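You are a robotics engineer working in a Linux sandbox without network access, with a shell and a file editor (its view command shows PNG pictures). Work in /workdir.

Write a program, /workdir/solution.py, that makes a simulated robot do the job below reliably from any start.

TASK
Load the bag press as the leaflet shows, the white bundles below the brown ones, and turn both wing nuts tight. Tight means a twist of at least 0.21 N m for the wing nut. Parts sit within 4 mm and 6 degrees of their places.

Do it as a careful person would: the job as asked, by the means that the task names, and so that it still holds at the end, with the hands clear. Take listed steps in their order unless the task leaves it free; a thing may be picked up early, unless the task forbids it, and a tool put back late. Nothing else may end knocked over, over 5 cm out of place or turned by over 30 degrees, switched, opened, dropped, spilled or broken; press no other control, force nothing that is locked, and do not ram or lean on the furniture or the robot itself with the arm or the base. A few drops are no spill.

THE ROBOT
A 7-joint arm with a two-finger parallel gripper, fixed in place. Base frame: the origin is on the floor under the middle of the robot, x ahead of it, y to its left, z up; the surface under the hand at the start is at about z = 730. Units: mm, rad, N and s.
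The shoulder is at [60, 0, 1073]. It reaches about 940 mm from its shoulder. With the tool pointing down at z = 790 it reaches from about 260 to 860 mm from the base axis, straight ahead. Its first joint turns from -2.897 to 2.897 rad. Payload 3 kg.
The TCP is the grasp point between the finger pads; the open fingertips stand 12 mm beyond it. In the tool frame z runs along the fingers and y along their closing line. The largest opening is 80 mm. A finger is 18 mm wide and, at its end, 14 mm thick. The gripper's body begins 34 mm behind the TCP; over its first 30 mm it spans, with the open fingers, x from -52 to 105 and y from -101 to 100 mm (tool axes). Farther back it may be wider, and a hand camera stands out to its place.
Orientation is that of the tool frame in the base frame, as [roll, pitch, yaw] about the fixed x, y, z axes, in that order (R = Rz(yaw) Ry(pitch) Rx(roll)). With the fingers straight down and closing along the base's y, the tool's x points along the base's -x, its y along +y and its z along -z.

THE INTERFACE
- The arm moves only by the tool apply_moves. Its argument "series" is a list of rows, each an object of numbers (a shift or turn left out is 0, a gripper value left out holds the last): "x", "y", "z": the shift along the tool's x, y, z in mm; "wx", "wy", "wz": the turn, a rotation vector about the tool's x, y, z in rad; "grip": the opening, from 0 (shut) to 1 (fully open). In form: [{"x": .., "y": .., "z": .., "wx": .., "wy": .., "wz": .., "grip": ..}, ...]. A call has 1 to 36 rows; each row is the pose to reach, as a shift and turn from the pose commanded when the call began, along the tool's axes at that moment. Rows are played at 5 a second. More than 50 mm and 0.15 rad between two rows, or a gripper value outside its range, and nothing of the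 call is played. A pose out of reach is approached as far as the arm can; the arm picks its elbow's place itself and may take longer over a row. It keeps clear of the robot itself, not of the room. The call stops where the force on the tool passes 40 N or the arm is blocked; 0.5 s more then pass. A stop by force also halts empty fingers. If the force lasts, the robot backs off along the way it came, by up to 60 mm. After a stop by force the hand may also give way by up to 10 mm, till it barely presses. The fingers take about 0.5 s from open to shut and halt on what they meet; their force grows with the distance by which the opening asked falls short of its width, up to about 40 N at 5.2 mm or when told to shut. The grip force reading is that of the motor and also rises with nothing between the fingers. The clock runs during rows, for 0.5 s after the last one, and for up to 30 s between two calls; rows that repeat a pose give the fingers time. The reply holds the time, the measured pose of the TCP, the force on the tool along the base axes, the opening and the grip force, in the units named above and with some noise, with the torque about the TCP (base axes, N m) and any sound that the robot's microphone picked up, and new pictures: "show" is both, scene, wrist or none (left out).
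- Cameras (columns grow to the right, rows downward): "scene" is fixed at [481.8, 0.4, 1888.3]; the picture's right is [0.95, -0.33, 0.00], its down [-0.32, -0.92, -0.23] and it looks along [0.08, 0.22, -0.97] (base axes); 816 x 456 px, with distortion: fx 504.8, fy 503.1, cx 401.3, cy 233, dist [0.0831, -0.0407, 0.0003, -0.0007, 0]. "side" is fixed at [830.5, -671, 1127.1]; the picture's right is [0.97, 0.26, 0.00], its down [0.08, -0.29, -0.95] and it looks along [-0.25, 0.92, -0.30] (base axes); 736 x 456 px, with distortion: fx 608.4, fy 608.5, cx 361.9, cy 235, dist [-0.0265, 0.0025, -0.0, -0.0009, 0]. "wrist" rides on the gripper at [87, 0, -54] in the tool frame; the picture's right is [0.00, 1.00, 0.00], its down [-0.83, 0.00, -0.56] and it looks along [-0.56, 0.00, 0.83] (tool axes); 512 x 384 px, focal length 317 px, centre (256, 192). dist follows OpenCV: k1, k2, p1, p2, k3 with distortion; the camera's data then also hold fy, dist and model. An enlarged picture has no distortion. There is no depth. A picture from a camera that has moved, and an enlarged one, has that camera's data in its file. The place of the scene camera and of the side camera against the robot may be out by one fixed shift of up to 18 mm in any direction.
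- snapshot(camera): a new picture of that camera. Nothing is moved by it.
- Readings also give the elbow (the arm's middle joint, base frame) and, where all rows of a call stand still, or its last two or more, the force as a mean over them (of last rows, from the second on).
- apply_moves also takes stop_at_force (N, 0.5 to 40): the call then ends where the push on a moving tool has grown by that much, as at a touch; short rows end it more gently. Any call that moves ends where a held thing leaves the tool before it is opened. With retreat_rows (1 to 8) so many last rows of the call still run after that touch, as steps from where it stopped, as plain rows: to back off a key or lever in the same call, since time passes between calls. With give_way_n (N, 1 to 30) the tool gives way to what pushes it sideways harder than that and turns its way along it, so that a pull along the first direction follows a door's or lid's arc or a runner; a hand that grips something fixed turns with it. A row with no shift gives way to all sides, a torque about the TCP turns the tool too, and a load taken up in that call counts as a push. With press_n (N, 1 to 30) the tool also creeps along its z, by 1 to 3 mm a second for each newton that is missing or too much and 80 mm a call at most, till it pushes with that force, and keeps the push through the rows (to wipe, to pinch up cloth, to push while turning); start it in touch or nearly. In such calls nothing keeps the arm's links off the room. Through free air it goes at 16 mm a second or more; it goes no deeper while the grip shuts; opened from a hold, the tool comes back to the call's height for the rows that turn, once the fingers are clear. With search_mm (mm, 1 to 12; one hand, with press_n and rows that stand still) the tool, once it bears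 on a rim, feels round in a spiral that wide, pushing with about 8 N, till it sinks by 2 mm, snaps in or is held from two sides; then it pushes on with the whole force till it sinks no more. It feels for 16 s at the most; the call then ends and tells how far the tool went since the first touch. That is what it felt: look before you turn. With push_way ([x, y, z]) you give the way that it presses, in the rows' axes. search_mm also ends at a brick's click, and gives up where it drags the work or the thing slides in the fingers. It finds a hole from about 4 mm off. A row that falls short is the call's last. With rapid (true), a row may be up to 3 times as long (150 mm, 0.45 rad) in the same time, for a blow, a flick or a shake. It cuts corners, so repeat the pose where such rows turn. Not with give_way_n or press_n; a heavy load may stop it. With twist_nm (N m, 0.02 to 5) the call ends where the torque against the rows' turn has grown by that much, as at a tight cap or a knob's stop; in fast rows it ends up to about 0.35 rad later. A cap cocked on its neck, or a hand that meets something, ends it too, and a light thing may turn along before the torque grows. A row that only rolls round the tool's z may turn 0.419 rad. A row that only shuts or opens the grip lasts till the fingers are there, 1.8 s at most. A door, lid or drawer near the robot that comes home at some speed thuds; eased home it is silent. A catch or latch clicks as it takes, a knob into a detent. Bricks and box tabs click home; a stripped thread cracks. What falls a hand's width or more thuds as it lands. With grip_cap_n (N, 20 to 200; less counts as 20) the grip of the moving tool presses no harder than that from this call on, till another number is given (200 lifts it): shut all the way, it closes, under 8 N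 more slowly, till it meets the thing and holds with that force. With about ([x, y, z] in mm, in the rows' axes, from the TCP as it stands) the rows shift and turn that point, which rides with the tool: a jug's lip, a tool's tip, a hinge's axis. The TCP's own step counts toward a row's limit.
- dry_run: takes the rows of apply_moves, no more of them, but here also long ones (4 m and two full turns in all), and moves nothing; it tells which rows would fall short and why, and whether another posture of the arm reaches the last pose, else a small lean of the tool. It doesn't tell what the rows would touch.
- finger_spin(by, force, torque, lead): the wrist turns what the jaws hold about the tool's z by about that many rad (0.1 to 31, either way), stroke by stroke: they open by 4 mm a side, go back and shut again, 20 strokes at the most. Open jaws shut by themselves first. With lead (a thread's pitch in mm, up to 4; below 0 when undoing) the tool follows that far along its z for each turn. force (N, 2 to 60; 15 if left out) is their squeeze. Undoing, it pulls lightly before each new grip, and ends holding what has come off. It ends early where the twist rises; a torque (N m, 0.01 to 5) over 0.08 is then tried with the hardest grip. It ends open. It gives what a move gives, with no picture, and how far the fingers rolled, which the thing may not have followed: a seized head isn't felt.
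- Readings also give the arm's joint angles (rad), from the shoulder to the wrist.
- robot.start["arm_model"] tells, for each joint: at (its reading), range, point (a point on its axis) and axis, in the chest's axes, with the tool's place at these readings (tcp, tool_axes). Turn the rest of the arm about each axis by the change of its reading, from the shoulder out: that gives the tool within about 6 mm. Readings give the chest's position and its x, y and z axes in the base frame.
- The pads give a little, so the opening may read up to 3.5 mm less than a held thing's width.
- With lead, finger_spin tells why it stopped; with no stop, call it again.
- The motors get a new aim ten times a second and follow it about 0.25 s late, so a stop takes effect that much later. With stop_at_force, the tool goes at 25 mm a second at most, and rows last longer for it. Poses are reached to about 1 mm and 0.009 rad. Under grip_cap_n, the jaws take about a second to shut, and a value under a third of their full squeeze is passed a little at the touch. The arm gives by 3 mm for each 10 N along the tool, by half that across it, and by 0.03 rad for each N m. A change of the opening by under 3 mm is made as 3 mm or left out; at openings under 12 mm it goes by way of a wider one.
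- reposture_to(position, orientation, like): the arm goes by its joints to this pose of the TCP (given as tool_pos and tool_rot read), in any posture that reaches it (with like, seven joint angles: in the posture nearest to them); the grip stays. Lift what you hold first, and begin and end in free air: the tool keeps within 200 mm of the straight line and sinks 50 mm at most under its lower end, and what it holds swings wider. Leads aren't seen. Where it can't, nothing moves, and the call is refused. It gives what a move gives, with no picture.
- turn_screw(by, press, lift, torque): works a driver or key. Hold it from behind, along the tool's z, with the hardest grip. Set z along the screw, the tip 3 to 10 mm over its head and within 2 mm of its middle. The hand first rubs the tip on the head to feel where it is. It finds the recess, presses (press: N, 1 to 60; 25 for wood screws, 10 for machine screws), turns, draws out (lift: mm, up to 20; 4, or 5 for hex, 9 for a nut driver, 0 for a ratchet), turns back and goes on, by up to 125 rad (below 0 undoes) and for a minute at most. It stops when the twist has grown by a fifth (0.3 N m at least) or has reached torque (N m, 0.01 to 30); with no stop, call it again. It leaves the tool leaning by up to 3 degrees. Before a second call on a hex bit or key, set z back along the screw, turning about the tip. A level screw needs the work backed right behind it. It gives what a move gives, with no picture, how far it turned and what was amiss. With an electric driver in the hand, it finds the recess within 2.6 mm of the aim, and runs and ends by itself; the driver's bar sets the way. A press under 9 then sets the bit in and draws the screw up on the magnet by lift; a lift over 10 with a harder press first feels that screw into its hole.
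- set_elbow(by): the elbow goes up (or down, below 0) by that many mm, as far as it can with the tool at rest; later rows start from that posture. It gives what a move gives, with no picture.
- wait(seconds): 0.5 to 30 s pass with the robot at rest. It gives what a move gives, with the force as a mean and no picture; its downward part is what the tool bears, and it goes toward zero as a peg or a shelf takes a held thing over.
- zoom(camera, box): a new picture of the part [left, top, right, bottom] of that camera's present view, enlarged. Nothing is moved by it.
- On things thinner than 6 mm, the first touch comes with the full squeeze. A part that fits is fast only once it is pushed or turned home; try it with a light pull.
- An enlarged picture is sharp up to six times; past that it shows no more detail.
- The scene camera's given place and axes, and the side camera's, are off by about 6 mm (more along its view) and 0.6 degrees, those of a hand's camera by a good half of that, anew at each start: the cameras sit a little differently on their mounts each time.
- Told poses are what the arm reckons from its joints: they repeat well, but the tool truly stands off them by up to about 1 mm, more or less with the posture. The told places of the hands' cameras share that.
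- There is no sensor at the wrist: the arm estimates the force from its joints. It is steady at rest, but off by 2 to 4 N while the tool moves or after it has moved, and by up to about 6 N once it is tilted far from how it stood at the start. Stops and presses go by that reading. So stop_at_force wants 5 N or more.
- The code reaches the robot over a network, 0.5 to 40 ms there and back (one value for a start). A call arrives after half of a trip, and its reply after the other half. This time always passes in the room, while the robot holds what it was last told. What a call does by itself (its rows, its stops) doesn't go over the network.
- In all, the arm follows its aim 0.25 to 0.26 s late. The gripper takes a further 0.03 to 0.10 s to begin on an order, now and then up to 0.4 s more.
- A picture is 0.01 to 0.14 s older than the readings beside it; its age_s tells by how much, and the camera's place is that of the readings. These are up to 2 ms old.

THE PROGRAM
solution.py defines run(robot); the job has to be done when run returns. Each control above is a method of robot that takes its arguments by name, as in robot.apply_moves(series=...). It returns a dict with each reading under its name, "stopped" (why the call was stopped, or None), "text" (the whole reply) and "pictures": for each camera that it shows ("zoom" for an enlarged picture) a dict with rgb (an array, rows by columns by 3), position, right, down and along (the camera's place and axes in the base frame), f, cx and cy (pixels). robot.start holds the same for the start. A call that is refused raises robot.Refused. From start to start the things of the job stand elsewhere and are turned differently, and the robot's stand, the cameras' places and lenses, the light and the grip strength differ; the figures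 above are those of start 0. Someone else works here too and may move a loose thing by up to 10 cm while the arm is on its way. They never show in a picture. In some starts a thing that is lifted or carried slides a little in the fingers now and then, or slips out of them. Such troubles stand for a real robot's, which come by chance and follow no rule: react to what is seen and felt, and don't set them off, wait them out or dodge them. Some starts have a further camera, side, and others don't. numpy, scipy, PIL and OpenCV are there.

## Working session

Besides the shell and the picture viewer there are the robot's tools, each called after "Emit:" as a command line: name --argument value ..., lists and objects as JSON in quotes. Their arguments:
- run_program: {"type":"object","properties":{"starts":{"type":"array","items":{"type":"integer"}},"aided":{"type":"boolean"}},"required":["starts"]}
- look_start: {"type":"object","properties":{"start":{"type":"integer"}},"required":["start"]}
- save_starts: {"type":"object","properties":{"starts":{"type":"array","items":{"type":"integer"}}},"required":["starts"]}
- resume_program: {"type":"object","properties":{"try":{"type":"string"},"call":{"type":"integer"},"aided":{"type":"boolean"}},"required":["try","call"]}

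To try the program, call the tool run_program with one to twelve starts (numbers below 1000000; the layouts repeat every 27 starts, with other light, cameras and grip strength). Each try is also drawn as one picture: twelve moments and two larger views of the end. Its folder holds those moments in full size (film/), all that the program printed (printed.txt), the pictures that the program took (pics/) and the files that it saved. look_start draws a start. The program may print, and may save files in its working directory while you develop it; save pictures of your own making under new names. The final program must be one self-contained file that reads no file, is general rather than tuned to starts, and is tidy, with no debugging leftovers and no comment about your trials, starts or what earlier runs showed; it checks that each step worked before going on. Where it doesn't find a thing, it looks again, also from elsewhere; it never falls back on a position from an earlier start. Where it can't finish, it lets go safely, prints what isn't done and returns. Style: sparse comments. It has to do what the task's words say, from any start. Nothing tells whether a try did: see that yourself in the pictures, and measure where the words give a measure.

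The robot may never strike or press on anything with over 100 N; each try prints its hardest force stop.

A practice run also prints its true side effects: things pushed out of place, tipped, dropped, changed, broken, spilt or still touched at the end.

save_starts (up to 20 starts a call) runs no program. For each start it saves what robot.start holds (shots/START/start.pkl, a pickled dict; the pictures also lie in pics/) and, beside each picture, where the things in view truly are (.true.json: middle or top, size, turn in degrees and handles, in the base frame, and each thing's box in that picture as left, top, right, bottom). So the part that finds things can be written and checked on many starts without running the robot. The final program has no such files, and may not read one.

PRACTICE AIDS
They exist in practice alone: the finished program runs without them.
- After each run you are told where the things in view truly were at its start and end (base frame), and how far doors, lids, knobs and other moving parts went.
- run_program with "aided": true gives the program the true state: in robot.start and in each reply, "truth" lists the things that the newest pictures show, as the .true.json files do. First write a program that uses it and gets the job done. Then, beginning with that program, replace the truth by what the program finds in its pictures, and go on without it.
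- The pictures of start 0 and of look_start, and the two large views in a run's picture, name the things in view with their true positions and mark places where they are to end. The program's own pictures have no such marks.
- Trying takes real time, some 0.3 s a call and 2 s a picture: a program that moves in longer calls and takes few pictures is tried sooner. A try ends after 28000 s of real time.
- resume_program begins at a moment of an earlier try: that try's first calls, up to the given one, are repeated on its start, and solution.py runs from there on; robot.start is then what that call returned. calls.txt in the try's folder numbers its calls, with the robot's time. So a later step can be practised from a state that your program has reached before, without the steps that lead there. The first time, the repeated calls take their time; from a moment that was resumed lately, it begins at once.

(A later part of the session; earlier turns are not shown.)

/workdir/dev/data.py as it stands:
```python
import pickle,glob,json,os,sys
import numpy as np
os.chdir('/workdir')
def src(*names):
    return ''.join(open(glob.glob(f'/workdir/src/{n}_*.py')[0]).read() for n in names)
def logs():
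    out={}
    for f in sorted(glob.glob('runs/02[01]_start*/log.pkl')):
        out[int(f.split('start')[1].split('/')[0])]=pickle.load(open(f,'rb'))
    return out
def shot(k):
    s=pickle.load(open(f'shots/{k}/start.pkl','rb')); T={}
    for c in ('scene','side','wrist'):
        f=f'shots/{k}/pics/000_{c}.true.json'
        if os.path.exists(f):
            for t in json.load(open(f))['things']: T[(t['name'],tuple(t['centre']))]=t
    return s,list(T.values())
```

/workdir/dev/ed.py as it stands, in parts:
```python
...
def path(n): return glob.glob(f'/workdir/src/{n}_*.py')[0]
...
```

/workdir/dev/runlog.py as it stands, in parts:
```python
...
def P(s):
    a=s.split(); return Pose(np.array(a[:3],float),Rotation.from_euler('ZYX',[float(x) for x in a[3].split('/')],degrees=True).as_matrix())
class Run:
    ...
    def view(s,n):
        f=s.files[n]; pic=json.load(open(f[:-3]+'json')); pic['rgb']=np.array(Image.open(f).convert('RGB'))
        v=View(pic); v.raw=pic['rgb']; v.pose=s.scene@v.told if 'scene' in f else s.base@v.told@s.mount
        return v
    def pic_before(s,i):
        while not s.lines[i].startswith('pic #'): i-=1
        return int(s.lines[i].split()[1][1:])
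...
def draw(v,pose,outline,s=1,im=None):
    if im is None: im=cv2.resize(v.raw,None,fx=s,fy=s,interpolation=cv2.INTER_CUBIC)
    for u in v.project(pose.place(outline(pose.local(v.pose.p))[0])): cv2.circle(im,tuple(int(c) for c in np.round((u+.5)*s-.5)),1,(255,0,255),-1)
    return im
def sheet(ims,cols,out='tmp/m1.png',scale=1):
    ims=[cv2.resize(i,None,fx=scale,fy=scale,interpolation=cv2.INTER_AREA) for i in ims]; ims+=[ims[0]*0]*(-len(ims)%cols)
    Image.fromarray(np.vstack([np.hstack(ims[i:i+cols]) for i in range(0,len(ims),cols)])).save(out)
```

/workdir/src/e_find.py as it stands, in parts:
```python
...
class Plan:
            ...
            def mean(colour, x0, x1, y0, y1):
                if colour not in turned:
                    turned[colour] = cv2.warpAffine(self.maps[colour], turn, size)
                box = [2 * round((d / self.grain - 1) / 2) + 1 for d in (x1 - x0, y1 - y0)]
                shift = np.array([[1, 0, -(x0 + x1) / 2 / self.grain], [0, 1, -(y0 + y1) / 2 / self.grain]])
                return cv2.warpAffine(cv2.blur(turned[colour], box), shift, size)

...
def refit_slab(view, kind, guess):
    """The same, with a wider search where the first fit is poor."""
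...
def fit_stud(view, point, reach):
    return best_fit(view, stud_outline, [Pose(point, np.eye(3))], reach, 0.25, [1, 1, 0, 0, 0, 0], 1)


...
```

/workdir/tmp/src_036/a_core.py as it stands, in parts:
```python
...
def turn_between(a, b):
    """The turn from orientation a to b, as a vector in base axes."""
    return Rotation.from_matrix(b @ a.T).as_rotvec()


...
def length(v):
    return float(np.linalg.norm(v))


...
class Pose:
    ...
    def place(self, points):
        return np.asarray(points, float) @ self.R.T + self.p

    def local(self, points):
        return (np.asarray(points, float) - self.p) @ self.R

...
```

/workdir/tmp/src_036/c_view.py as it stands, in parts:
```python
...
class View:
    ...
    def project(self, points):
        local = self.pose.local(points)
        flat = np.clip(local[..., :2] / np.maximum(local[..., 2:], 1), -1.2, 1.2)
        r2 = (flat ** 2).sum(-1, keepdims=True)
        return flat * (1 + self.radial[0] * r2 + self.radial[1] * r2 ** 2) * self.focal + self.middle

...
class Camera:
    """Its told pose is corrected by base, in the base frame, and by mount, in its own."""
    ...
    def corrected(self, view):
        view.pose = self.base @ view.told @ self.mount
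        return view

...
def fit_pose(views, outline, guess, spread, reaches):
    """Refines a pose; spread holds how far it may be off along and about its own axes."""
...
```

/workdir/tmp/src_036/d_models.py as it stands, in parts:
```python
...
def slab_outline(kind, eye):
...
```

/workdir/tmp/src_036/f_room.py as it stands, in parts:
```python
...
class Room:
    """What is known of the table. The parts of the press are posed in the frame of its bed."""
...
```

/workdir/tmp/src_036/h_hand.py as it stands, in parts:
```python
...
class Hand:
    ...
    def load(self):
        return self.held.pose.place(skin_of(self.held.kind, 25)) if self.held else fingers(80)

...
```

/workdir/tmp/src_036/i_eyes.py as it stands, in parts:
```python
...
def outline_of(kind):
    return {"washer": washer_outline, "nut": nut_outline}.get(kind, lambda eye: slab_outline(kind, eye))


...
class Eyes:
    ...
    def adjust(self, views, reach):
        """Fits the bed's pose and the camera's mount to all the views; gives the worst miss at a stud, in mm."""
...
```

```bash
cd /workdir && cat > tmp/t.py <<'EOF'
exec(open('/workdir/dev/runlog.py').read())
r=Run('036_start47')
ims=[]
for n in (171,215):
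    v=r.view(n)
    a=draw(v,P('414 336.5 760 140.4/0/0'),lambda e:slab_outline('board',e),2)
    ims.append(a)
sheet(ims,1)
import json
print(json.load(open(r.files[171][:-3]+'json')))
EOF
python3 tmp/t.py; for f in runs/036_*/log.txt; do echo $f $(grep "= adjust" $f | tail -1 | sed 's/.*-> //' | cut -c1-90) '|' $(grep "top_slab board" $f | sed 's/.*>//' | tr '\n' ' '); done
```

```text
{'position': [542.6, 232.3, 994.5], 'right': [-0.6331, -0.7741, 0.0016], 'down': [-0.64, 0.5245, 0.5615], 'along': [-0.4355, 0.3544, -0.8275], 'f': 317.2, 'cx': 256.0, 'cy': 192.0, 'age_s': 0.107}
runs/036_start28/log.txt 0.43 <725.0 -12.0 730.1 89.9/0.0/0.0> <1.8 -3.9 1.6 0.0/-0.0/0.3> <-0.1 -0.8 -0.0 0.0/0.0/ | 0.65 0.74 0.73
runs/036_start30/log.txt 0.42 <405.1 423.0 730.0 138.5/0.0/0.0> <-0.2 -0.1 -1.7 -0.2/0.5/-0.1> <0.9 0.5 0.1 0.0/0.0 | 0.78 0.84 0.32 0.81
runs/036_start47/log.txt 0.51 <414.0 336.8 730.0 140.5/0.0/0.0> <-0.3 3.0 0.9 0.1/-0.0/0.7> <-0.9 -0.2 -0.1 0.0/0.0 | 0.22 0.19 0.38 0.48 0.38 0.40 0.43 0.37 0.40 0.42 0.39 0.47
runs/036_start52/log.txt 0.65 <529.3 331.0 730.0 129.7/0.0/0.0> <-1.9 2.0 3.5 -0.5/0.4/0.3> <-0.3 0.6 0.0 0.0/0.0/0 | 0.75 0.73 0.15 0.37 0.79
runs/036_start53/log.txt 0.46 <455.9 449.2 730.1 140.1/0.0/0.0> <1.7 -3.0 0.5 -0.1/-0.5/0.1> <0.3 -1.1 0.1 0.0/0.0/ | 0.74 0.81 0.75
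runs/036_start54/log.txt 0.24 <448.0 343.3 730.0 138.4/0.0/0.0> <2.3 -1.1 0.0 0.2/-0.4/-0.2> <-0.4 0.7 0.1 0.0/0.0/ | 0.09 0.10 0.65 0.83 0.78
runs/036_start55/log.txt 0.42 <725.9 -12.0 730.0 89.8/0.0/0.0> <-2.6 -0.2 1.2 -0.1/0.0/0.3> <-0.2 -0.8 -0.2 0.0/0.0 | 0.79 0.77 0.83
runs/036_start56/log.txt 0.45 <459.1 467.1 730.1 136.9/0.0/0.0> <0.5 -2.2 4.9 -0.1/-0.2/-0.4> <-0.1 -0.9 -0.1 0.0/0 | 0.80 0.79 0.75
runs/036_start57/log.txt 0.48 <405.0 422.5 730.1 138.5/0.0/0.0> <0.2 -0.6 3.1 -0.0/0.1/0.2> <-0.3 1.0 0.2 0.0/0.0/0 | 0.71 0.76 0.80
runs/036_start58/log.txt 0.25 <371.0 371.3 730.0 135.0/0.0/0.0> <-0.2 2.1 -1.5 0.3/0.2/0.0> <-0.1 -0.7 0.0 0.0/0.0/ | 0.73 0.76 0.15 0.81
runs/036_start59/log.txt 0.46 <490.2 359.9 730.0 114.1/0.0/0.0> <3.6 -2.0 -1.8 0.1/-0.4/0.1> <-1.0 0.1 -0.2 0.0/0.0 | 0.83 0.89 0.83
runs/036_start74/log.txt 0.37 <413.8 337.2 730.1 140.5/0.0/0.0> <-0.7 -2.5 1.8 0.2/-0.1/0.0> <-0.2 1.0 -0.2 0.0/0.0 | 0.66 0.77 0.79
```

View /workdir/tmp/m1.png

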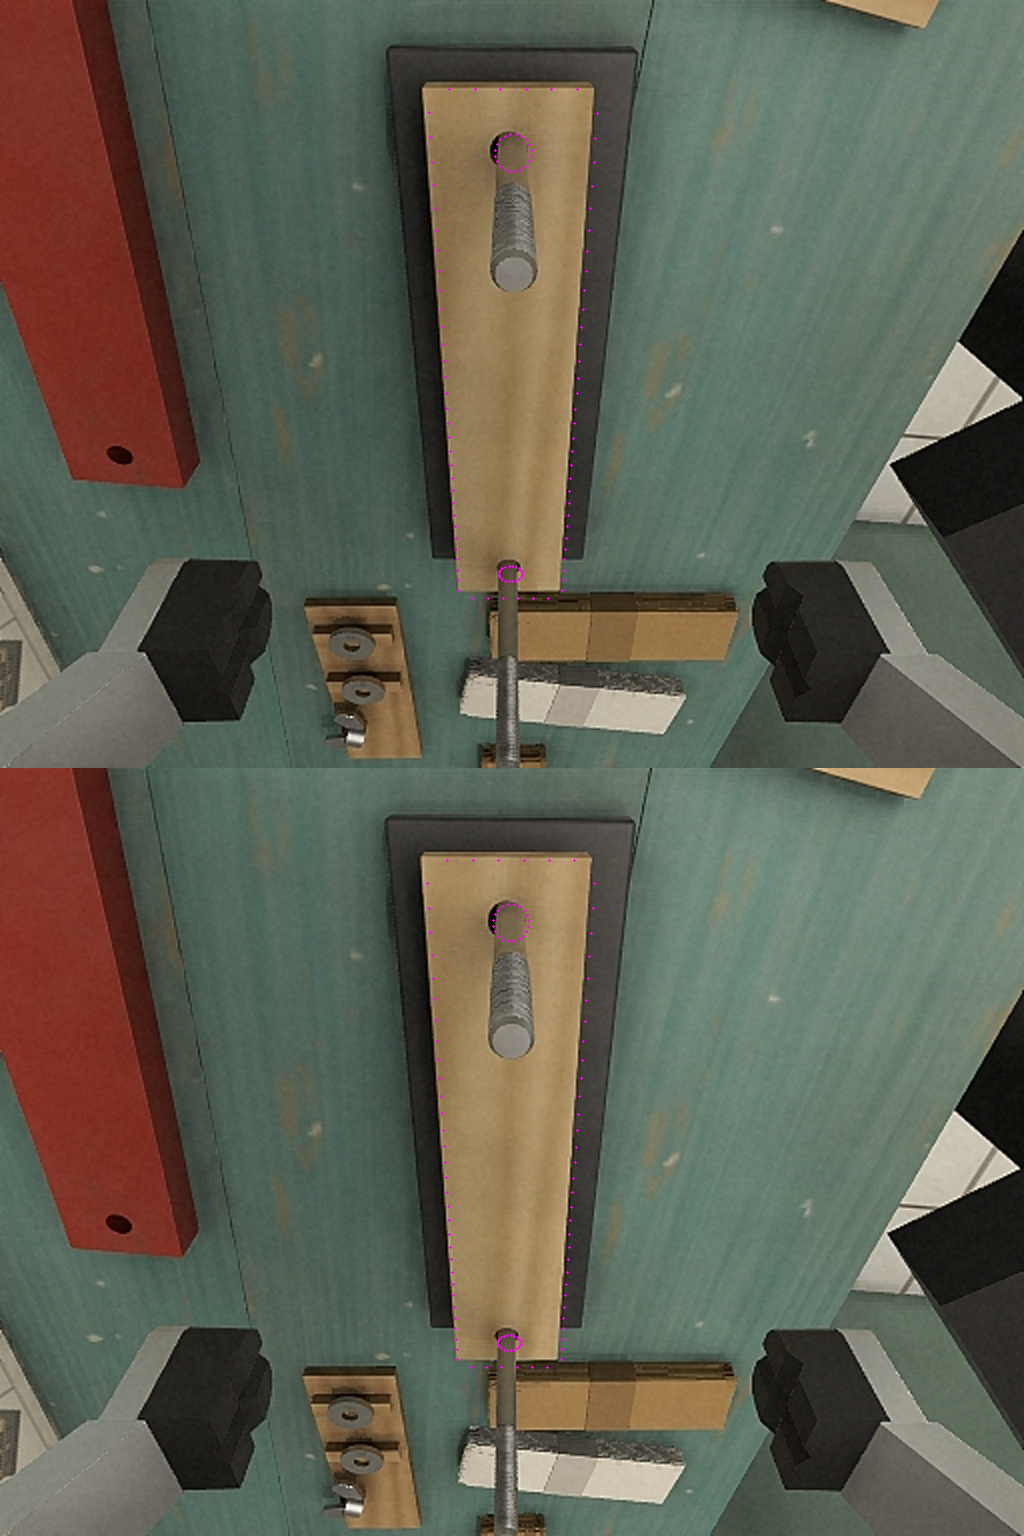

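```bash
cd /workdir && grep -n -m14 "pic #" runs/036_start47/log.txt | tr '\n' ' '; cat > tmp/t.py <<'EOF'
exec(open('/workdir/dev/runlog.py').read())
r=Run('036_start47')
ns=[int(l.split()[1][1:]) for l in r.lines if l.startswith('pic #') and 'wrist' in l][:10]
print(ns)
ims=[]
for n in ns[:2]:
    v=r.view(n)
    a=draw(v,r.bed,lambda e:slab_outline('bed',e),2)
    for e in (-1,1): draw(v,Pose(r.bed.place([e*108,0,142]),np.eye(3)),stud_outline,2,a)
    ims.append(a)
sheet(ims,1)
for n in ns[2:]:
    v=r.view(n)
    e=min((-1,1),key=lambda e:np.linalg.norm(v.project(r.bed.place([e*108,0,142]))-v.size/2))
    p,s=fit_stud(v,r.bed.place([e*108,0,142]),3); print(n,e,r.bed.local(p.p)-[e*108,0,142],s)
EOF
python3 tmp/t.py
```

```text
3:  pic #3 scene 7:  pic #8 wrist 8:  pic #11 wrist 11:  pic #14 wrist 12:  pic #16 wrist 13:  pic #19 wrist 14:  pic #21 wrist 16:  pic #26 wrist 17:  pic #28 wrist 19:  pic #32 wrist 20:  pic #34 wrist 31:    pic #38 wrist 37:      pic #42 wrist 49:  pic #55 wrist [8, 11, 14, 16, 19, 21, 26, 28, 32, 34]
14 -1 [-0.07  0.26  0.  ] 0.902076475907172
16 -1 [ 0.13 -0.2   0.  ] 0.6512293125196529
19 1 [-0.17 -0.07  0.  ] 0.8667452766222625
21 1 [ 0.18 -0.37  0.  ] 0.7143884445436809
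26 -1 [ 0.13 -0.23  0.  ] 0.8373250400551503
28 -1 [-0.67  0.01  0.  ] 0.7505295375901399
32 1 [ 0.51 -0.53  0.  ] 0.8603611507998414
34 1 [-0.48 -0.15  0.  ] 0.7887405113705265
```

View /workdir/tmp/m1.png

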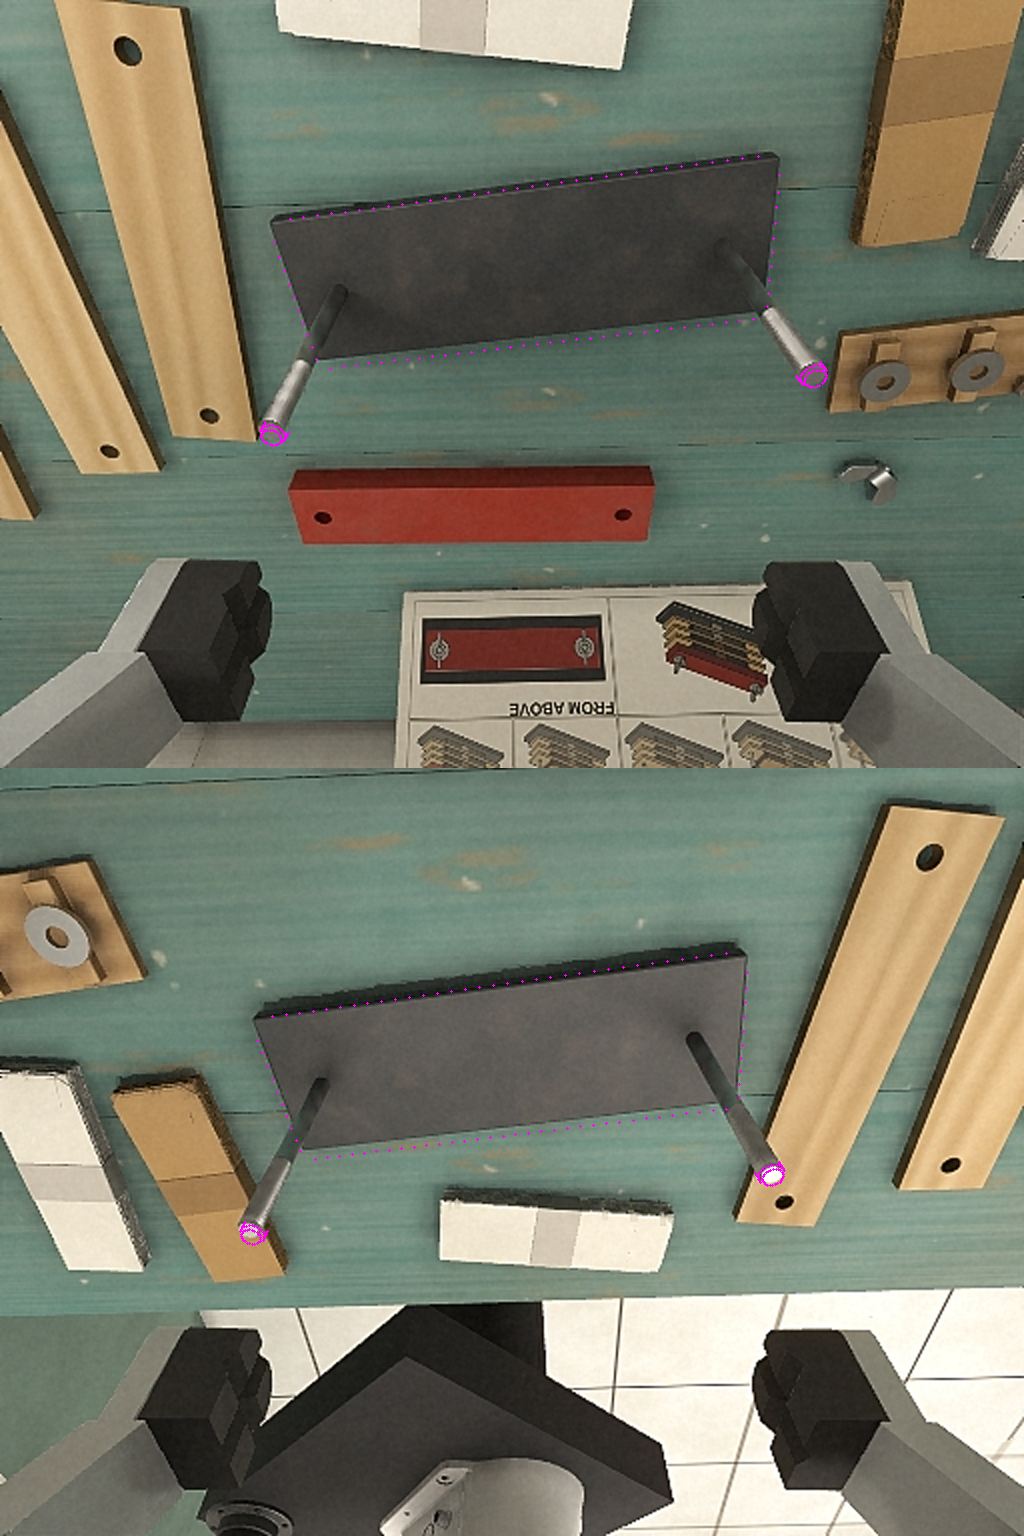

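```bash
cd /workdir && cat dev/t_cal4.py dev/data.py; ls runs | tr '\n' ' '; nproc
```

```text
__name__='x'; exec(open('/workdir/dev/t_cal.py').read())
L=logs()
nom=np.array([86.6,0,-54.3])
for k in (14,12):
    for l in L[k][1:]:
        c=camera_pose(l['pic']); t=Pose(l['p'],l['R'])
        print(k,l['tag'][:5],t.p.round(),round(math.degrees(t.yaw)),c.p-t.place(nom),Rotation.from_matrix(t.R.T@c.R).as_euler('xyz',degrees=True))
for k in range(0,30,2):
    s,_=shot(k); c=camera_pose(s['pictures']['wrist']); t=tool_pose(s)
    print(k,t.p.round(),c.p-t.place(nom),Rotation.from_matrix(t.R.T@c.R).as_euler('xyz',degrees=True), t.p-np.array(s['arm_model']['tcp'])-s['chest position'])
import pickle,glob,json,os,sys
import numpy as np
os.chdir('/workdir')
def src(*names):
    return ''.join(open(glob.glob(f'/workdir/src/{n}_*.py')[0]).read() for n in names)
def logs():
    out={}
    for f in sorted(glob.glob('runs/02[01]_start*/log.pkl')):
        out[int(f.split('start')[1].split('/')[0])]=pickle.load(open(f,'rb'))
    return out
def shot(k):
    s=pickle.load(open(f'shots/{k}/start.pkl','rb')); T={}
    for c in ('scene','side','wrist'):
        f=f'shots/{k}/pics/000_{c}.true.json'
        if os.path.exists(f):
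            for t in json.load(open(f))['things']: T[(t['name'],tuple(t['centre']))]=t
    return s,list(T.values())
003_start0 004_start0 005_start0 006_start0 007_start0 008_start0 009_start0 010_start0 011_start0 012_start0 013_start0 014_start0 015_start0 016_start0 017_start0 018_start0 019_start0 020_start14 020_start22 021_start1 021_start12 021_start15 021_start17 021_start20 021_start26 021_start4 021_start6 022_start0 023_start1 023_start2 023_start3 023_start4 023_start5 023_start6 023_start7 023_start8 024_start5 024_start8 025_start1 025_start12 025_start3 025_start6 026_start6 027_start6 028_start6 029_start1 029_start12 029_start3 029_start6 030_start1 031_start12 031_start13 031_start16 031_start25 031_start26 031_start9 032_start6 033_start27 033_start29 033_start31 033_start32 033_start34 033_start35 033_start37 033_start38 033_start41 033_start42 033_start44 033_start45 035_start28 035_start30 035_start33 035_start34 035_start41 035_start42 035_start46 035_start47 035_start48 035_start49 035_start50 035_start51 036_start28 036_start30 036_start47 036_start52 036_start53 036_start54 036_start55 036_start56 036_start57 036_start58 036_start59 036_start74 2
```

```bash
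cd /workdir && cat > dev/t_cal5.py <<'EOF'
exec(open('/workdir/dev/runlog.py').read()); exec(src('g','h','i'))
import sys,types
NAME={'white bag bundle':'white bundle','brown bag bundle':'brown bundle','press board':'board','press beam':'beam'}
def one(name):
    r=Run(name); k=int(name.split('start')[1])%27; _,T=shot(k)
    ns=[int(l.split()[1][1:]) for l in r.lines if l.startswith('pic #') and 'wrist' in l][:10]
    V=[r.view(n) for n in ns]
    ends=[0,0,-1,-1,1,1,-1,-1,1,1]
    e=Eyes.__new__(Eyes); e.room=Room(); e.wrist=Camera(None,'wrist')
    e.room.bed=P(re.findall(r'<([^>]*)>',[l for l in r.lines if l.startswith('= adjust')][0])[0])
    views=list(zip(ends,V))
    e.adjust(views[:2],12)
    e.wrist.base=r.base
    for reach in (12,3,2): miss=e.adjust(views,reach)
    sh=[fit_pose([e.wrist.corrected(v)],outline_of('bed'),e.room.bed,[.01,0,0,0,0,0],[1.5])[1] for v in V[:2]]
    errs=[];shares=[];tops=[]
    for i,l in enumerate(r.lines):
        if l.startswith('< measure_slab') and '<' in l[2:]:
            kind=l[15:].split('<')[0]; pose=P(re.findall(r'<([^<>]*)>',l)[0])
            if kind!='board': continue
            v=e.wrist.corrected(r.view(r.pic_before(i)))
            p,s=refit_slab(v,kind,pose)
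            t=min((t for t in T if NAME.get(t['name'])==kind),key=lambda t:length((np.array(t['centre'])-p.p)[:2]))
            d=length((np.array(t['centre'])-p.p)[:2])
            if d<9 and len(errs)<3: errs.append(round(d,1)); shares.append(s)
    m=e.wrist.mount
    return name,m.p,np.degrees(turn_between(np.eye(3),m.R)),round(miss,2),np.array(sh),errs,np.round(np.mean(shares or [0]),2)
from multiprocessing import Pool
names=sorted(os.path.basename(d) for d in glob.glob('runs/03[56]_*'))
R=Pool(2).map(one,names)
for r in R: print(*r)
E=sum((r[5] for r in R),[]); print('err mean',np.mean(E),'p90',np.percentile(E,90),'miss',np.mean([r[3] for r in R]),'share',np.mean([r[6] for r in R]))
EOF
time python3 dev/t_cal5.py
```

```text
035_start28 [ 1.56 -3.97  1.91] [0.25 0.02 0.07] 0.27 [0.52 0.59] [0.4, 0.7, 0.6] 0.88
035_start30 [-0.07  0.19 -1.89] [ 0.07  0.44 -0.2 ] 0.29 [0.58 0.56] [0.0, 0.8, 0.2] 0.97
035_start33 [ 1.38 -2.61  3.48] [-0.09  0.28 -0.12] 0.46 [0.49 0.58] [1.2, 1.2, 0.2] 0.95
035_start34 [ 1.62 -1.2  -2.49] [ 0.07  0.12 -0.05] 0.34 [0.64 0.63] [0.5, 0.5, 0.4] 0.95
035_start41 [ 0.99  1.15 -3.17] [ 0.06  0.27 -0.16] 0.4 [0.57 0.63] [1.1, 0.8, 0.9] 0.97
035_start42 [ 0.15 -0.68  2.04] [-0.18 -0.13 -0.22] 0.25 [0.83 0.79] [0.1, 0.2, 0.4] 0.9
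035_start46 [-1.17  0.21  1.31] [-0.11  0.05  0.5 ] 0.42 [0.53 0.62] [0.5, 1.0, 0.6] 0.97
035_start47 [-0.64  2.33  1.13] [ 0.42  0.13 -0.1 ] 0.38 [0.19 0.22] [2.4, 2.9, 2.3] 0.81
035_start48 [-1.92 -1.88  3.34] [-0.43  0.1  -0.12] 0.3 [0.55 0.47] [1.9, 2.8, 2.3] 0.91
035_start49 [ 0.41 -3.81 -2.14] [-0.04  0.01 -0.24] 0.47 [0.58 0.6 ] [0.3, 0.6, 0.4] 0.88
035_start50 [ 0.36 -4.15  1.02] [ 0.12  0.08 -0.12] 0.36 [0.59 0.6 ] [0.2, 0.3, 0.2] 0.98
035_start51 [3.2  2.44 3.35] [ 0.47 -0.14  1.13] 0.6 [0.44 0.37] [3.8, 3.9, 4.5] 0.87
036_start28 [ 1.76 -3.91  1.61] [ 0.27 -0.03  0.04] 0.43 [0.56 0.59] [0.4, 0.8, 0.4] 0.85
036_start30 [-0.18 -0.1  -1.68] [-0.1   0.47 -0.25] 0.43 [0.56 0.62] [0.6, 0.6, 0.7] 0.94
036_start47 [-0.31  2.94  0.93] [ 0.69 -0.02  0.06] 0.51 [0.45 0.3 ] [3.5, 7.7, 5.7] 0.77
036_start52 [-1.92  1.98  3.5 ] [ 0.29  0.39 -0.49] 0.65 [0.5  0.57] [0.6, 0.0, 0.3] 0.94
036_start53 [ 1.67 -3.41  0.6 ] [-0.06 -0.54 -0.15] 0.44 [0.58 0.6 ] [1.2, 0.6, 1.2] 0.92
036_start54 [ 2.29 -1.07  0.06] [-0.19 -0.37  0.18] 0.24 [0.57 0.51] [0.1, 1.8, 0.3] 0.93
036_start55 [-2.63 -0.16  1.22] [ 0.31  0.04 -0.09] 0.42 [0.52 0.54] [1.5, 0.2, 0.3] 0.98
036_start56 [ 0.54 -2.23  4.97] [-0.38 -0.18 -0.1 ] 0.45 [0.54 0.6 ] [0.8, 0.5, 0.8] 0.96
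036_start57 [ 0.23 -0.95  3.14] [ 0.04  0.07 -0.03] 0.46 [0.53 0.6 ] [1.1, 1.2, 1.5] 0.92
036_start58 [-0.3   2.1  -1.76] [0.05 0.27 0.27] 0.36 [0.5  0.57] [1.1, 1.4, 0.9] 0.93
036_start59 [ 3.58 -2.01 -1.8 ] [ 0.1  -0.43  0.1 ] 0.45 [0.61 0.64] [0.4, 0.6, 0.3] 0.96
036_start74 [-0.66 -2.55  1.76] [ 0.03 -0.05  0.15] 0.37 [0.53 0.61] [0.9, 0.8, 0.4] 0.96
err mean 1.1430555555555557 p90 2.7599999999999993 miss 0.40625 share 0.9208333333333334
real	0m10.302s
user	0m19.349s
sys	0m0.503s
```

```bash
cd /workdir && python3 - <<'EOF'
s=open('dev/t_cal5.py').read()
s=s.replace("    for reach in (12,3,2): miss=e.adjust(views,reach)\n","""    mode=sys.argv[1] if len(sys.argv)>1 else ''
    if mode=='tips':
        e.adjust(views,12)
        views=views[2:]+[(end,v) for v in V[:2] for end in (-1,1)]
        for reach in (4,3,2): miss=e.adjust(views,reach)
    else:
        for reach in (12,3,2): miss=e.adjust(views,reach)
""")
open('dev/t_cal5.py','w').write(s)
EOF
python3 dev/t_cal5.py tips
```

```text
035_start28 [ 1.49 -3.62  2.3 ] [0.41 0.06 0.11] 0.26 [0.4  0.52] [0.3, 0.9, 0.8] 0.9
035_start30 [-0.1   0.23 -1.43] [ 0.08  0.46 -0.22] 0.16 [0.53 0.5 ] [0.2, 0.8, 0.3] 0.97
035_start33 [ 1.34 -2.55  4.12] [-0.08  0.3  -0.16] 0.27 [0.42 0.51] [1.2, 1.3, 0.1] 0.94
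035_start34 [ 1.54 -1.16 -1.79] [ 0.09  0.15 -0.04] 0.16 [0.57 0.56] [0.2, 0.3, 0.3] 0.96
035_start41 [ 0.97  1.11 -2.64] [ 0.05  0.29 -0.24] 0.66 [0.5  0.61] [0.9, 0.5, 0.8] 0.95
035_start42 [ 0.22 -0.25  2.25] [ 0.03 -0.17 -0.3 ] 0.2 [0.85 0.54] [0.4, 0.5, 0.1] 0.92
035_start46 [-1.41  0.06  1.71] [-0.18  0.17  0.52] 0.4 [0.55 0.61] [1.0, 1.4, 1.0] 0.96
035_start47 [-0.81  0.74  1.64] [-0.33  0.21 -0.16] 0.25 [0.56 0.54] [1.2, 1.7, 3.2] 0.97
035_start48 [-1.9  -1.37  3.52] [-0.18  0.09 -0.16] 1.36 [0.48 0.56] [1.8, 2.3, 2.2] 0.95
035_start49 [ 0.4  -3.55 -1.2 ] [ 0.07  0.02 -0.23] 0.49 [0.47 0.52] [0.3, 0.5, 0.5] 0.92
035_start50 [ 0.5  -3.94  1.59] [ 0.2   0.01 -0.13] 0.26 [0.52 0.52] [0.4, 0.3, 0.4] 0.97
035_start51 [2.18 1.09 3.92] [-0.16  0.38  0.38] 0.6 [0.61 0.61] [1.5, 1.6, 2.1] 0.97
036_start28 [ 1.77 -3.42  2.18] [ 0.51 -0.04  0.08] 0.29 [0.4  0.45] [0.6, 1.0, 0.7] 0.89
036_start30 [-0.3   0.09 -1.47] [-0.01  0.53 -0.2 ] 0.59 [0.53 0.53] [0.7, 0.8, 0.5] 0.96
036_start47 [-0.71  1.26  1.63] [-0.11  0.18 -0.2 ] 0.43 [0.5 0.5] [1.6, 2.9, 4.9] 0.95
036_start52 [-1.87  1.99  4.14] [ 0.29  0.37 -0.52] 0.51 [0.43 0.51] [0.4, 0.2, 0.2] 0.93
036_start53 [ 1.56 -3.17  1.02] [ 0.05 -0.48 -0.1 ] 0.47 [0.5  0.56] [1.0, 0.5, 1.1] 0.94
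036_start54 [ 2.3  -0.95  0.72] [-0.14 -0.37  0.21] 0.12 [0.49 0.42] [0.1, 1.9, 0.3] 0.92
036_start55 [-2.65 -0.04  1.71] [ 0.36  0.06 -0.17] 0.41 [0.47 0.47] [1.5, 0.3, 0.4] 0.97
036_start56 [ 0.46 -1.92  5.46] [-0.23 -0.14 -0.  ] 0.35 [0.44 0.56] [1.0, 0.7, 1.0] 0.96
036_start57 [ 0.26 -0.66  3.64] [0.18 0.06 0.04] 0.32 [0.44 0.55] [1.2, 1.5, 1.4] 0.95
036_start58 [-0.32  2.1  -1.25] [0.06 0.27 0.26] 0.46 [0.44 0.55] [1.0, 1.3, 0.8] 0.91
036_start59 [ 3.48 -2.06 -1.38] [ 0.07 -0.39  0.18] 2.6 [0.53 0.58] [0.6, 0.8, 0.6] 0.97
036_start74 [-0.76 -2.55  2.38] [ 0.02 -0.    0.16] 0.2 [0.46 0.56] [0.6, 0.5, 0.1] 0.96
err mean 0.9444444444444444 p90 1.7899999999999998 miss 0.4925 share 0.9454166666666666
```

```bash
cd /workdir && dev/lg 036_start52 '!!|top_slab|> lay_slab|in_hand|STOP|< set_down|find_studs|> hold_over' 150 | head -64
```

```text
> lay_slab white bundle #37
> hold_over [<529.3 331.0 744.0 129.7> <529.3 331.0 744.0 -50.3>] 4 #49
= find_studs <529.1 331.0 730.0 129.7>
= top_slab white bundle -> white bundle<529.8 332.4 743.7 130.0>0.73
> lay_slab board #63
> hold_over [<529.1 331.0 760.0 129.7> <529.1 331.0 760.0 -50.3>] 4 #76
= in_hand board [0.0, -0.2, 0.7] [-0.0, -0.1, -0.1] 0.95
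= find_studs <529.5 331.0 730.0 129.7>
= top_slab board -> board<528.3 330.9 760.5 129.7>0.75
> lay_slab white bundle #95
> hold_over [<529.5 331.0 770.0 129.7> <529.5 331.0 770.0 -50.3>] 4 #103
= find_studs <529.5 330.9 730.0 129.7>
= top_slab white bundle -> white bundle<529.5 331.4 770.0 129.4>0.73
> lay_slab board #120
> hold_over [<529.5 330.9 786.0 129.7> <529.5 330.9 786.0 -50.3>] 4 #144
= in_hand board [-0.0, -0.2, 0.6] [0.0, -0.0, -0.0] 0.94
= find_studs <529.5 330.9 730.0 129.7>
= top_slab board -> board<528.9 330.8 786.5 129.7>0.73
> lay_slab brown bundle #163
> hold_over [<529.5 330.9 796.0 129.7> <529.5 330.9 796.0 -50.3>] 4 #173
STOP #177 stopped in row 2: the held thing left the tool; the commanded pose is now the measured one
!! settle stopped in row 2: the held thing left the tool; the commanded pose is now the measured one
= find_studs <529.5 331.0 730.0 129.7>
= top_slab brown bundle -> brown bundle<539.9 317.7 795.9 130.0>0.03
> lay_slab brown bundle #186
> hold_over [<529.5 331.0 796.0 129.7> <529.5 331.0 796.0 -50.3>] 4 #206
STOP #207 stopped in row 6: the held thing left the tool; the commanded pose is now the measured one
!! hold_over the brown bundle slipped out
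= find_studs <529.0 331.0 730.0 129.7>
= top_slab brown bundle -> brown bundle<530.7 327.2 796.0 129.4>0.00
> lay_slab brown bundle #216
> hold_over [<529.0 331.0 796.0 129.7> <529.0 331.0 796.0 -50.3>] 4 #233
= find_studs <529.0 330.9 730.0 129.6>
= top_slab brown bundle -> brown bundle<529.4 331.8 796.1 129.3>0.67
> lay_slab board #250
> hold_over [<529.0 330.9 812.0 129.6> <529.0 330.9 812.0 -50.4>] 4 #270
STOP #271 stopped in row 4: the held thing left the tool; the commanded pose is now the measured one
!! hold_over the board slipped out
= find_studs <529.4 331.2 730.0 129.7>
= top_slab board -> board<541.6 314.7 812.0 130.0>0.15
> lay_slab board #281
> hold_over [<529.4 331.2 812.0 129.7> <529.4 331.2 812.0 -50.3>] 4 #296
STOP #297 stopped in row 4: the held thing left the tool; the commanded pose is now the measured one
!! hold_over the board slipped out
= find_studs <529.5 331.0 730.0 129.7>
= top_slab board -> board<547.0 308.1 811.8 130.0>0.37
> lay_slab board #307
> hold_over [<529.5 331.0 812.0 129.7> <529.5 331.0 812.0 -50.3>] 4 #320
= in_hand board [0.0, -0.1, 0.7] [-0.0, 0.0, -0.2] 0.92
= find_studs <529.6 331.0 730.0 129.7>
= top_slab board -> board<529.0 331.0 812.3 129.7>0.79
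> lay_slab brown bundle #338
!! lay_slab no brown bundle is to be found
= find_studs <529.1 331.1 730.0 129.7>
= top_slab brown bundle -> brown bundle<517.2 344.2 822.0 129.7>0.00
> lay_slab brown bundle #390
!! lay_slab no brown bundle is to be found
!! find_studs the studs aren't to be seen
> lay_slab brown bundle #451
!! lay_slab no brown bundle is to be found
!! find_studs the studs aren't to be seen
> lay_slab brown bundle #513
!! lay_slab no brown bundle is to be found
!! find_studs the studs aren't to be seen
```

View /workdir/runs/036_start52/film.png

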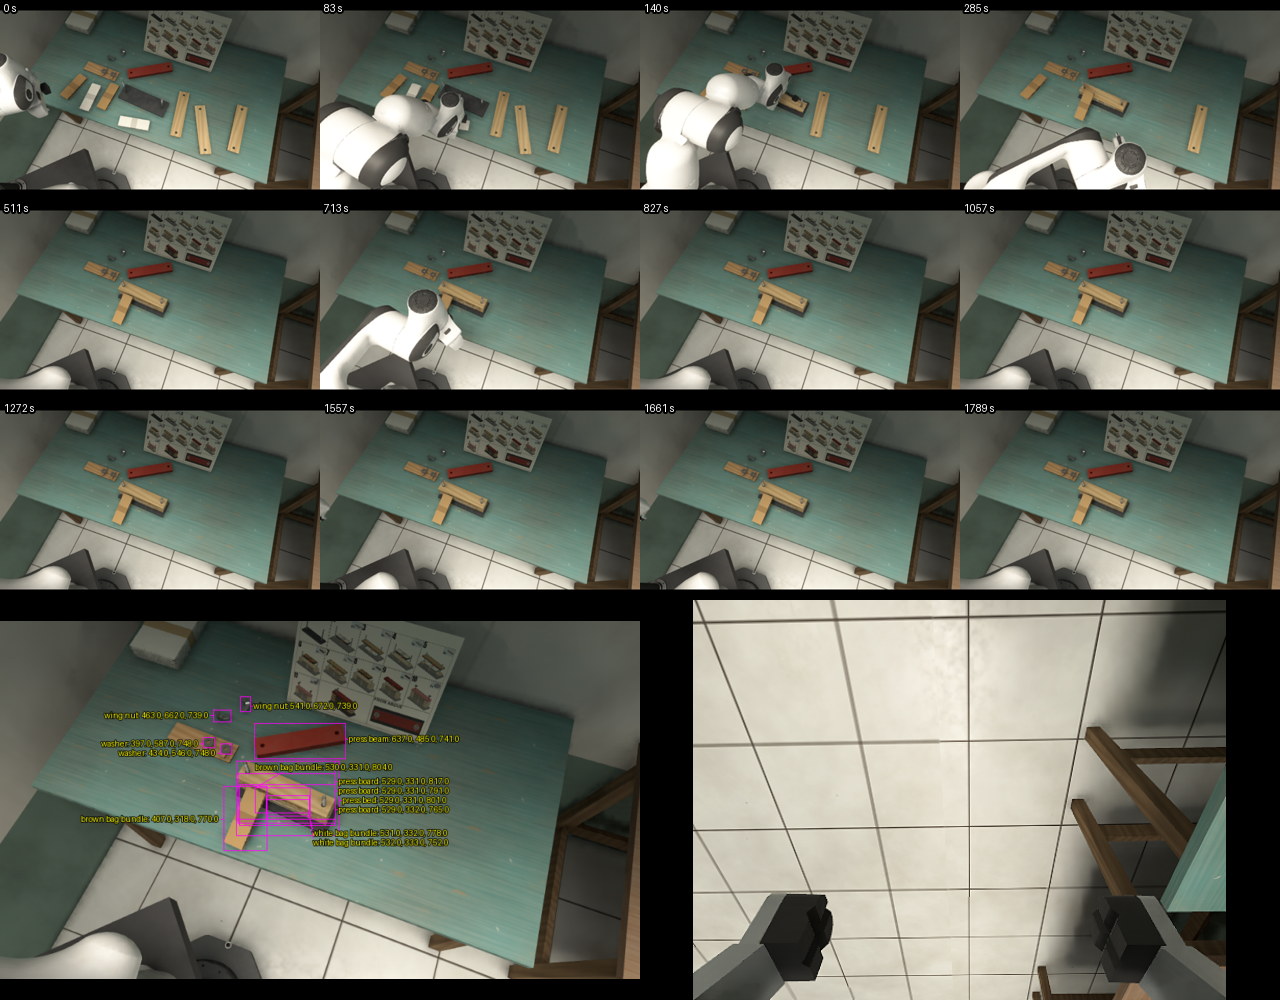

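```bash
cd /workdir && for f in runs/03[1356]_*/log.txt; do awk -v f=$f '/> take /{k=$3" "$4; sub(/<.*/,"",k)} /!!.*(slipped|left the tool)/{print f, k, $2}' $f; done | sed 's#runs/##; s#/log.txt##' | awk '{a[$1]=a[$1]" | "$2" "$3" "$4} END{for(k in a) print k,a[k]}' | sort; ls runs/03[1356]_* -d | wc -l; ls -la --time-style=full-iso runs/036_*/log.txt | awk '{print $7,$9}' | sort; head -c 600 runs/036_start52/calls.txt
```

```text
031_start12  | nut take 
031_start13  | nut take  | nut set_down  | nut set_down 
031_start16  | board take  | washer take 
033_start31  | nut take 
033_start41  | white bundle set_down
033_start45  | white bundle take
035_start28  | white bundle hold_over | nut take 
035_start30  | nut set_down  | nut take 
035_start41  | washer take  | nut hold_over  | nut set_down  | nut set_down 
035_start47  | board take 
036_start30  | board hold_over  | nut set_down  | nut set_down 
036_start47  | board hold_over 
036_start52  | brown bundle settle | brown bundle hold_over | board hold_over  | board hold_over 
036_start54  | white bundle hold_over | board hold_over  | nut set_down  | nut set_down 
036_start55  | nut set_down  | nut set_down 
036_start58  | board hold_over 
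036_start74  | brown bundle hold_over | washer hold_over  | washer hold_over  | nut hold_over  | nut hold_over 
42
03:50:06.558368066 runs/036_start47/log.txt
04:01:15.770425344 runs/036_start56/log.txt
04:03:21.505660299 runs/036_start57/log.txt
04:03:39.252582062 runs/036_start53/log.txt
04:03:57.761547368 runs/036_start58/log.txt
04:04:21.839383123 runs/036_start28/log.txt
04:04:42.416911417 runs/036_start59/log.txt
04:06:23.428743416 runs/036_start30/log.txt
04:06:34.746404184 runs/036_start74/log.txt
04:06:47.871815469 runs/036_start55/log.txt
04:08:38.224778841 runs/036_start54/log.txt
04:09:34.165489467 runs/036_start52/log.txt
1 3.4 s apply_moves
2 5.1 s reposture_to
3 8.0 s apply_moves
4 9.5 s reposture_to
5 9.5 s snapshot
6 21.8 s apply_moves
7 23.1 s reposture_to
8 25.8 s apply_moves
9 27.1 s reposture_to
10 27.1 s snapshot
11 30.6 s apply_moves
12 33.6 s apply_moves
13 34.5 s reposture_to
14 34.5 s snapshot
15 38.0 s apply_moves
16 39.0 s reposture_to
17 39.0 s zoom
18 40.1 s apply_moves
19 40.1 s zoom
20 41.1 s apply_moves
21 43.2 s apply_moves
22 44.1 s reposture_to
23 44.1 s zoom
24 45.2 s apply_moves
25 45.2 s zoom
26 46.1 s apply_moves
27 49.3 s apply_moves
28 52.2 s apply_moves
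29 53.8 s reposture_to
30 53
```

```bash
cd /workdir && dev/lg 036_start52 '.' 200 | sed -n '/> lay_slab brown bundle #163/,/> lay_slab board #250/p' | cut -c1-150 | head -50; grep -n "pic #" runs/036_start52/log.txt | awk '{print $3 $4}' | sed -n '55,100p' | tr '\n' ' '
```

```text
> lay_slab brown bundle #163
> measure_slab brown bundle<364.8 433.9 730.0 39.9>0.84 #163
= slabs_in . [364.8, 433.9, 730.0] -> [brown bundle<364.5 435.2 730.0 41.3>0.74 rest<212.9 574.0 730.0 31.0>0.52]
< measure_slab brown bundle<364.5 435.2 730.0 41.3>0.74
> pick brown bundle<364.5 435.2 730.0 41.3>0.74 G<334.4 408.9 743.5 h41.3/0.0>68 #166
= settle <334.4 408.9 785.5 h41.3/0.0> <334.7 408.6 785.4 h41.4/0.1>
> check brown bundle<364.5 435.2 730.0 41.3>0.74 #170
fit <-0.3 -0.3 -0.2 -0.1> 0.78
> take brown bundle<364.3 435.1 730.0 41.3>0.74 G<334.4 408.9 743.5 h41.3/0.0>68 #171
= lower 743.50 8 -> True <334.5 409.3 742.9 h41.3/-0.3> F [0.3, 0.2, -0.1] T -0.10 op 68.00 
= grip 0 -> 48.20 <334.6 409.3 743.1 h41.3/-0.3> F [0.3, 0.1, -0.2] T -0.09 op 48.20 
> hold_over [<529.5 330.9 796.0 129.7> <529.5 330.9 796.0 -50.3>] 4 #173
STOP #177 stopped in row 2: the held thing left the tool; the commanded pose is now the measured one
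!! settle stopped in row 2: the held thing left the tool; the commanded pose is now the measured one
> recover #177
= grip 80 -> 80.00 <506.3 365.4 925.2 h-51.1/-1.2> F [0.4, -1.0, -0.3] T -0.03 op 80.00 
> slab_laid brown bundle #179
. fit_stud 0.90
= stud_tip -1 5.41 -> [598.5, 248.0, 872.0]
. fit_stud 0.91
= stud_tip 1 5.41 -> [460.5, 414.1, 872.0]
= find_studs <529.5 331.0 730.0 129.7>
= top_slab brown bundle -> brown bundle<539.9 317.7 795.9 130.0>0.03
< slab_laid False
> lay_slab brown bundle #186
= slabs_in . [506.3, 365.5, 730.0] -> [beam<635.5 486.2 730.0 165.9>0.77 rest<380.8 604.1 730.0 132.7>0.59]
= look_around [506.3, 365.5, 730.0] metal<545.5 668.2 730.0 0.0>0.49 metal<465.5 656.2 730.0 0.0>0.41 metal<397.6 593.0 730.0 0.0>0.33 metal<435.1 551
= read_scene . leaflet<801.5 488.2 730.0 -46.3>0.97 board<904.3 -13.1 730.0 45.7>0.87 brown bundle<214.9 569.9 730.0 30.7>0.85 beam<636.9 486.5 730.0 
> measure_slab brown bundle<214.9 569.9 730.0 30.7>0.85 #193
= slabs_in . [214.9, 569.9, 730.0] -> [brown bundle<213.4 569.9 730.0 30.9>0.70 rest<383.8 602.4 730.0 132.4>0.77]
< measure_slab brown bundle<213.4 569.9 730.0 30.9>0.70
> pick brown bundle<213.4 569.9 730.0 30.9>0.70 G<230.6 580.2 743.5 h-149.1/0.0>68 #200
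= settle <230.6 580.2 785.5 h-149.1/0.0> <230.4 580.4 785.3 h-149.2/-0.1>
> check brown bundle<213.4 569.9 730.0 30.9>0.70 #203
fit <-0.2 -0.4 -0.2 -0.4> 0.62
> take brown bundle<213.2 569.8 730.0 30.9>0.70 G<230.6 580.2 743.5 h-149.1/0.0>68 #204
= lower 743.50 8 -> True <230.1 579.5 743.8 h-149.2/-0.1> F [-0.4, -0.2, -0.4] T -0.10 op 68.00 
= grip 0 -> 48.00 <230.3 579.6 744.1 h-149.2/-0.1> F [-0.4, -0.3, 0.0] T -0.08 op 48.00 
> hold_over [<529.5 331.0 796.0 129.7> <529.5 331.0 796.0 -50.3>] 4 #206
STOP #207 stopped in row 6: the held thing left the tool; the commanded pose is now the measured one
key heard thud
!! hold_over the brown bundle slipped out
> recover #207
= grip 80 -> 79.80 <230.4 579.8 925.9 h-149.1/0.2> F [-2.6, -1.6, -0.8] T -0.03 op 79.80 
> slab_laid brown bundle #208
. fit_stud 0.82
= stud_tip -1 2.26 -> [598.1, 247.8, 872.0]
. fit_stud 0.75
= stud_tip 1 2.26 -> [459.9, 414.1, 872.0]
= find_studs <529.0 331.0 730.0 129.7>
#264wrist #268wrist #276wrist #279wrist #281wrist #286wrist #288wrist #294wrist #302wrist #305wrist #307wrist #312wrist #314wrist #318wrist #324wrist #334wrist #336wrist #338wrist #343scene #346wrist #348wrist #351wrist #353wrist #356wrist #358wrist #361wrist #363wrist #367wrist #372wrist #375wrist #380scene #385wrist #388wrist #390wrist #394wrist #399scene #402wrist #404wrist #407wrist #409wrist #412wrist #414wrist #417wrist #419wrist #423wrist #428wrist 
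```

```bash
cd /workdir && dev/lg 036_start52 '.' 150 | sed -n '/> lay_slab brown bundle #390/,/> lay_slab brown bundle #513/p' | grep -v -e slabs_in -e look_around -e read_scene | head -40; dev/lg 036_start57 '.' 150 | grep -B8 -A12 '!!'
```

```text
> lay_slab brown bundle #390
!! lay_slab no brown bundle is to be found
> recover #436
= grip 80 -> 80.00 <-28.3 328.2 1080.4 h-74.8/0.0> F [1.0, -0.4, -0.7] T -0.14 op 80.00 
> slab_laid brown bundle #437
. fit_stud 0.82
= stud_tip -1 2.26 -> [598.2, 247.8, 872.0]
. fit_stud 0.25
= stud_tip 1 2.26
= find_bed <529.0 330.9 730.0 129.7>
. fit_stud 0.84
= stud_tip -1 2.26 -> [598.1, 248.2, 872.0]
. fit_stud 0.30
= stud_tip 1 2.26
= find_bed <528.5 331.5 730.0 129.6>
!! find_studs the studs aren't to be seen
> lay_slab brown bundle #451
!! lay_slab no brown bundle is to be found
> recover #498
= grip 80 -> 80.00 <-27.6 328.7 1080.2 h-75.0/-0.0> F [-1.1, 0.0, -0.2] T -0.10 op 80.00 
> slab_laid brown bundle #499
. fit_stud 0.82
= stud_tip -1 2.26 -> [598.1, 247.8, 872.0]
. fit_stud 0.36
= stud_tip 1 2.26
= find_bed <528.7 331.5 730.0 129.7>
. fit_stud 0.83
= stud_tip -1 2.26 -> [598.0, 248.1, 872.0]
. fit_stud 0.26
= stud_tip 1 2.26
= find_bed <528.8 331.3 730.0 129.6>
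!! find_studs the studs aren't to be seen
> lay_slab brown bundle #513
= nut_on -1 -> nut<486.3 349.2 863.1 120.0>0.58
= settle <486.3 349.2 906.6 h30.0/0.0> <486.4 349.2 907.4 h29.8/-0.1>
= lower 878.57 8 -> True <486.5 349.5 879.1 h29.9/-0.1> F [0.6, 1.4, 1.7] T 0.03 op 62.10 
= grip 0 -> 17.30 <485.9 350.2 879.4 h29.9/-0.1> F [-0.7, 4.0, -0.1] T 0.08 op 17.30 
= roll 3.14 0.75 0.15 -> False <485.8 349.8 879.0 h-92.5/-0.1> F [0.9, 1.3, -0.4] T 0.66 op 17.90 17: the torque grew by the amo
= grip 62 -> 61.80 <486.2 349.2 878.9 h-94.7/-0.1> F [0.0, 0.7, -0.3] T -0.18 op 61.80 
< screw False
> screw 1 1 0.15 #688
!! nut_on the arm fell short
> recover #689
= grip 80 -> 80.00 <282.7 526.8 942.2 h-33.8/0.0> F [0.4, 0.9, 0.8] T -0.05 op 80.00 
> tighten #690
> screw -1 1 0.15 #690
. best_fit [<486.7 348.3 868.6 35.1> 0.58]
. greyness 1.00
= nut_on -1 -> nut<485.9 349.4 863.1 35.1>0.58
= settle <485.9 349.4 906.6 h-54.9/0.0> <486.2 349.7 906.6 h-54.7/-0.2>
= lower 878.57 8 -> True <485.8 349.4 878.3 h-54.7/-0.2> F [0.4, -0.3, 1.5] T -0.02 op 61.80 
= grip 0 -> 17.30 <486.1 349.6 878.2 h-54.6/-0.2> F [2.5, 1.0, 0.7] T 0.02 op 17.30 
= roll 3.14 0.75 0.15 -> False <485.8 349.9 878.2 h-91.9/-0.1> F [1.4, 0.3, 0.7] T 0.57 op 17.90 7: the torque grew by the amou
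= grip 62 -> 62.40 <485.8 349.8 878.1 h-93.4/-0.1> F [0.3, 0.8, 0.4] T -0.11 op 62.40 
```

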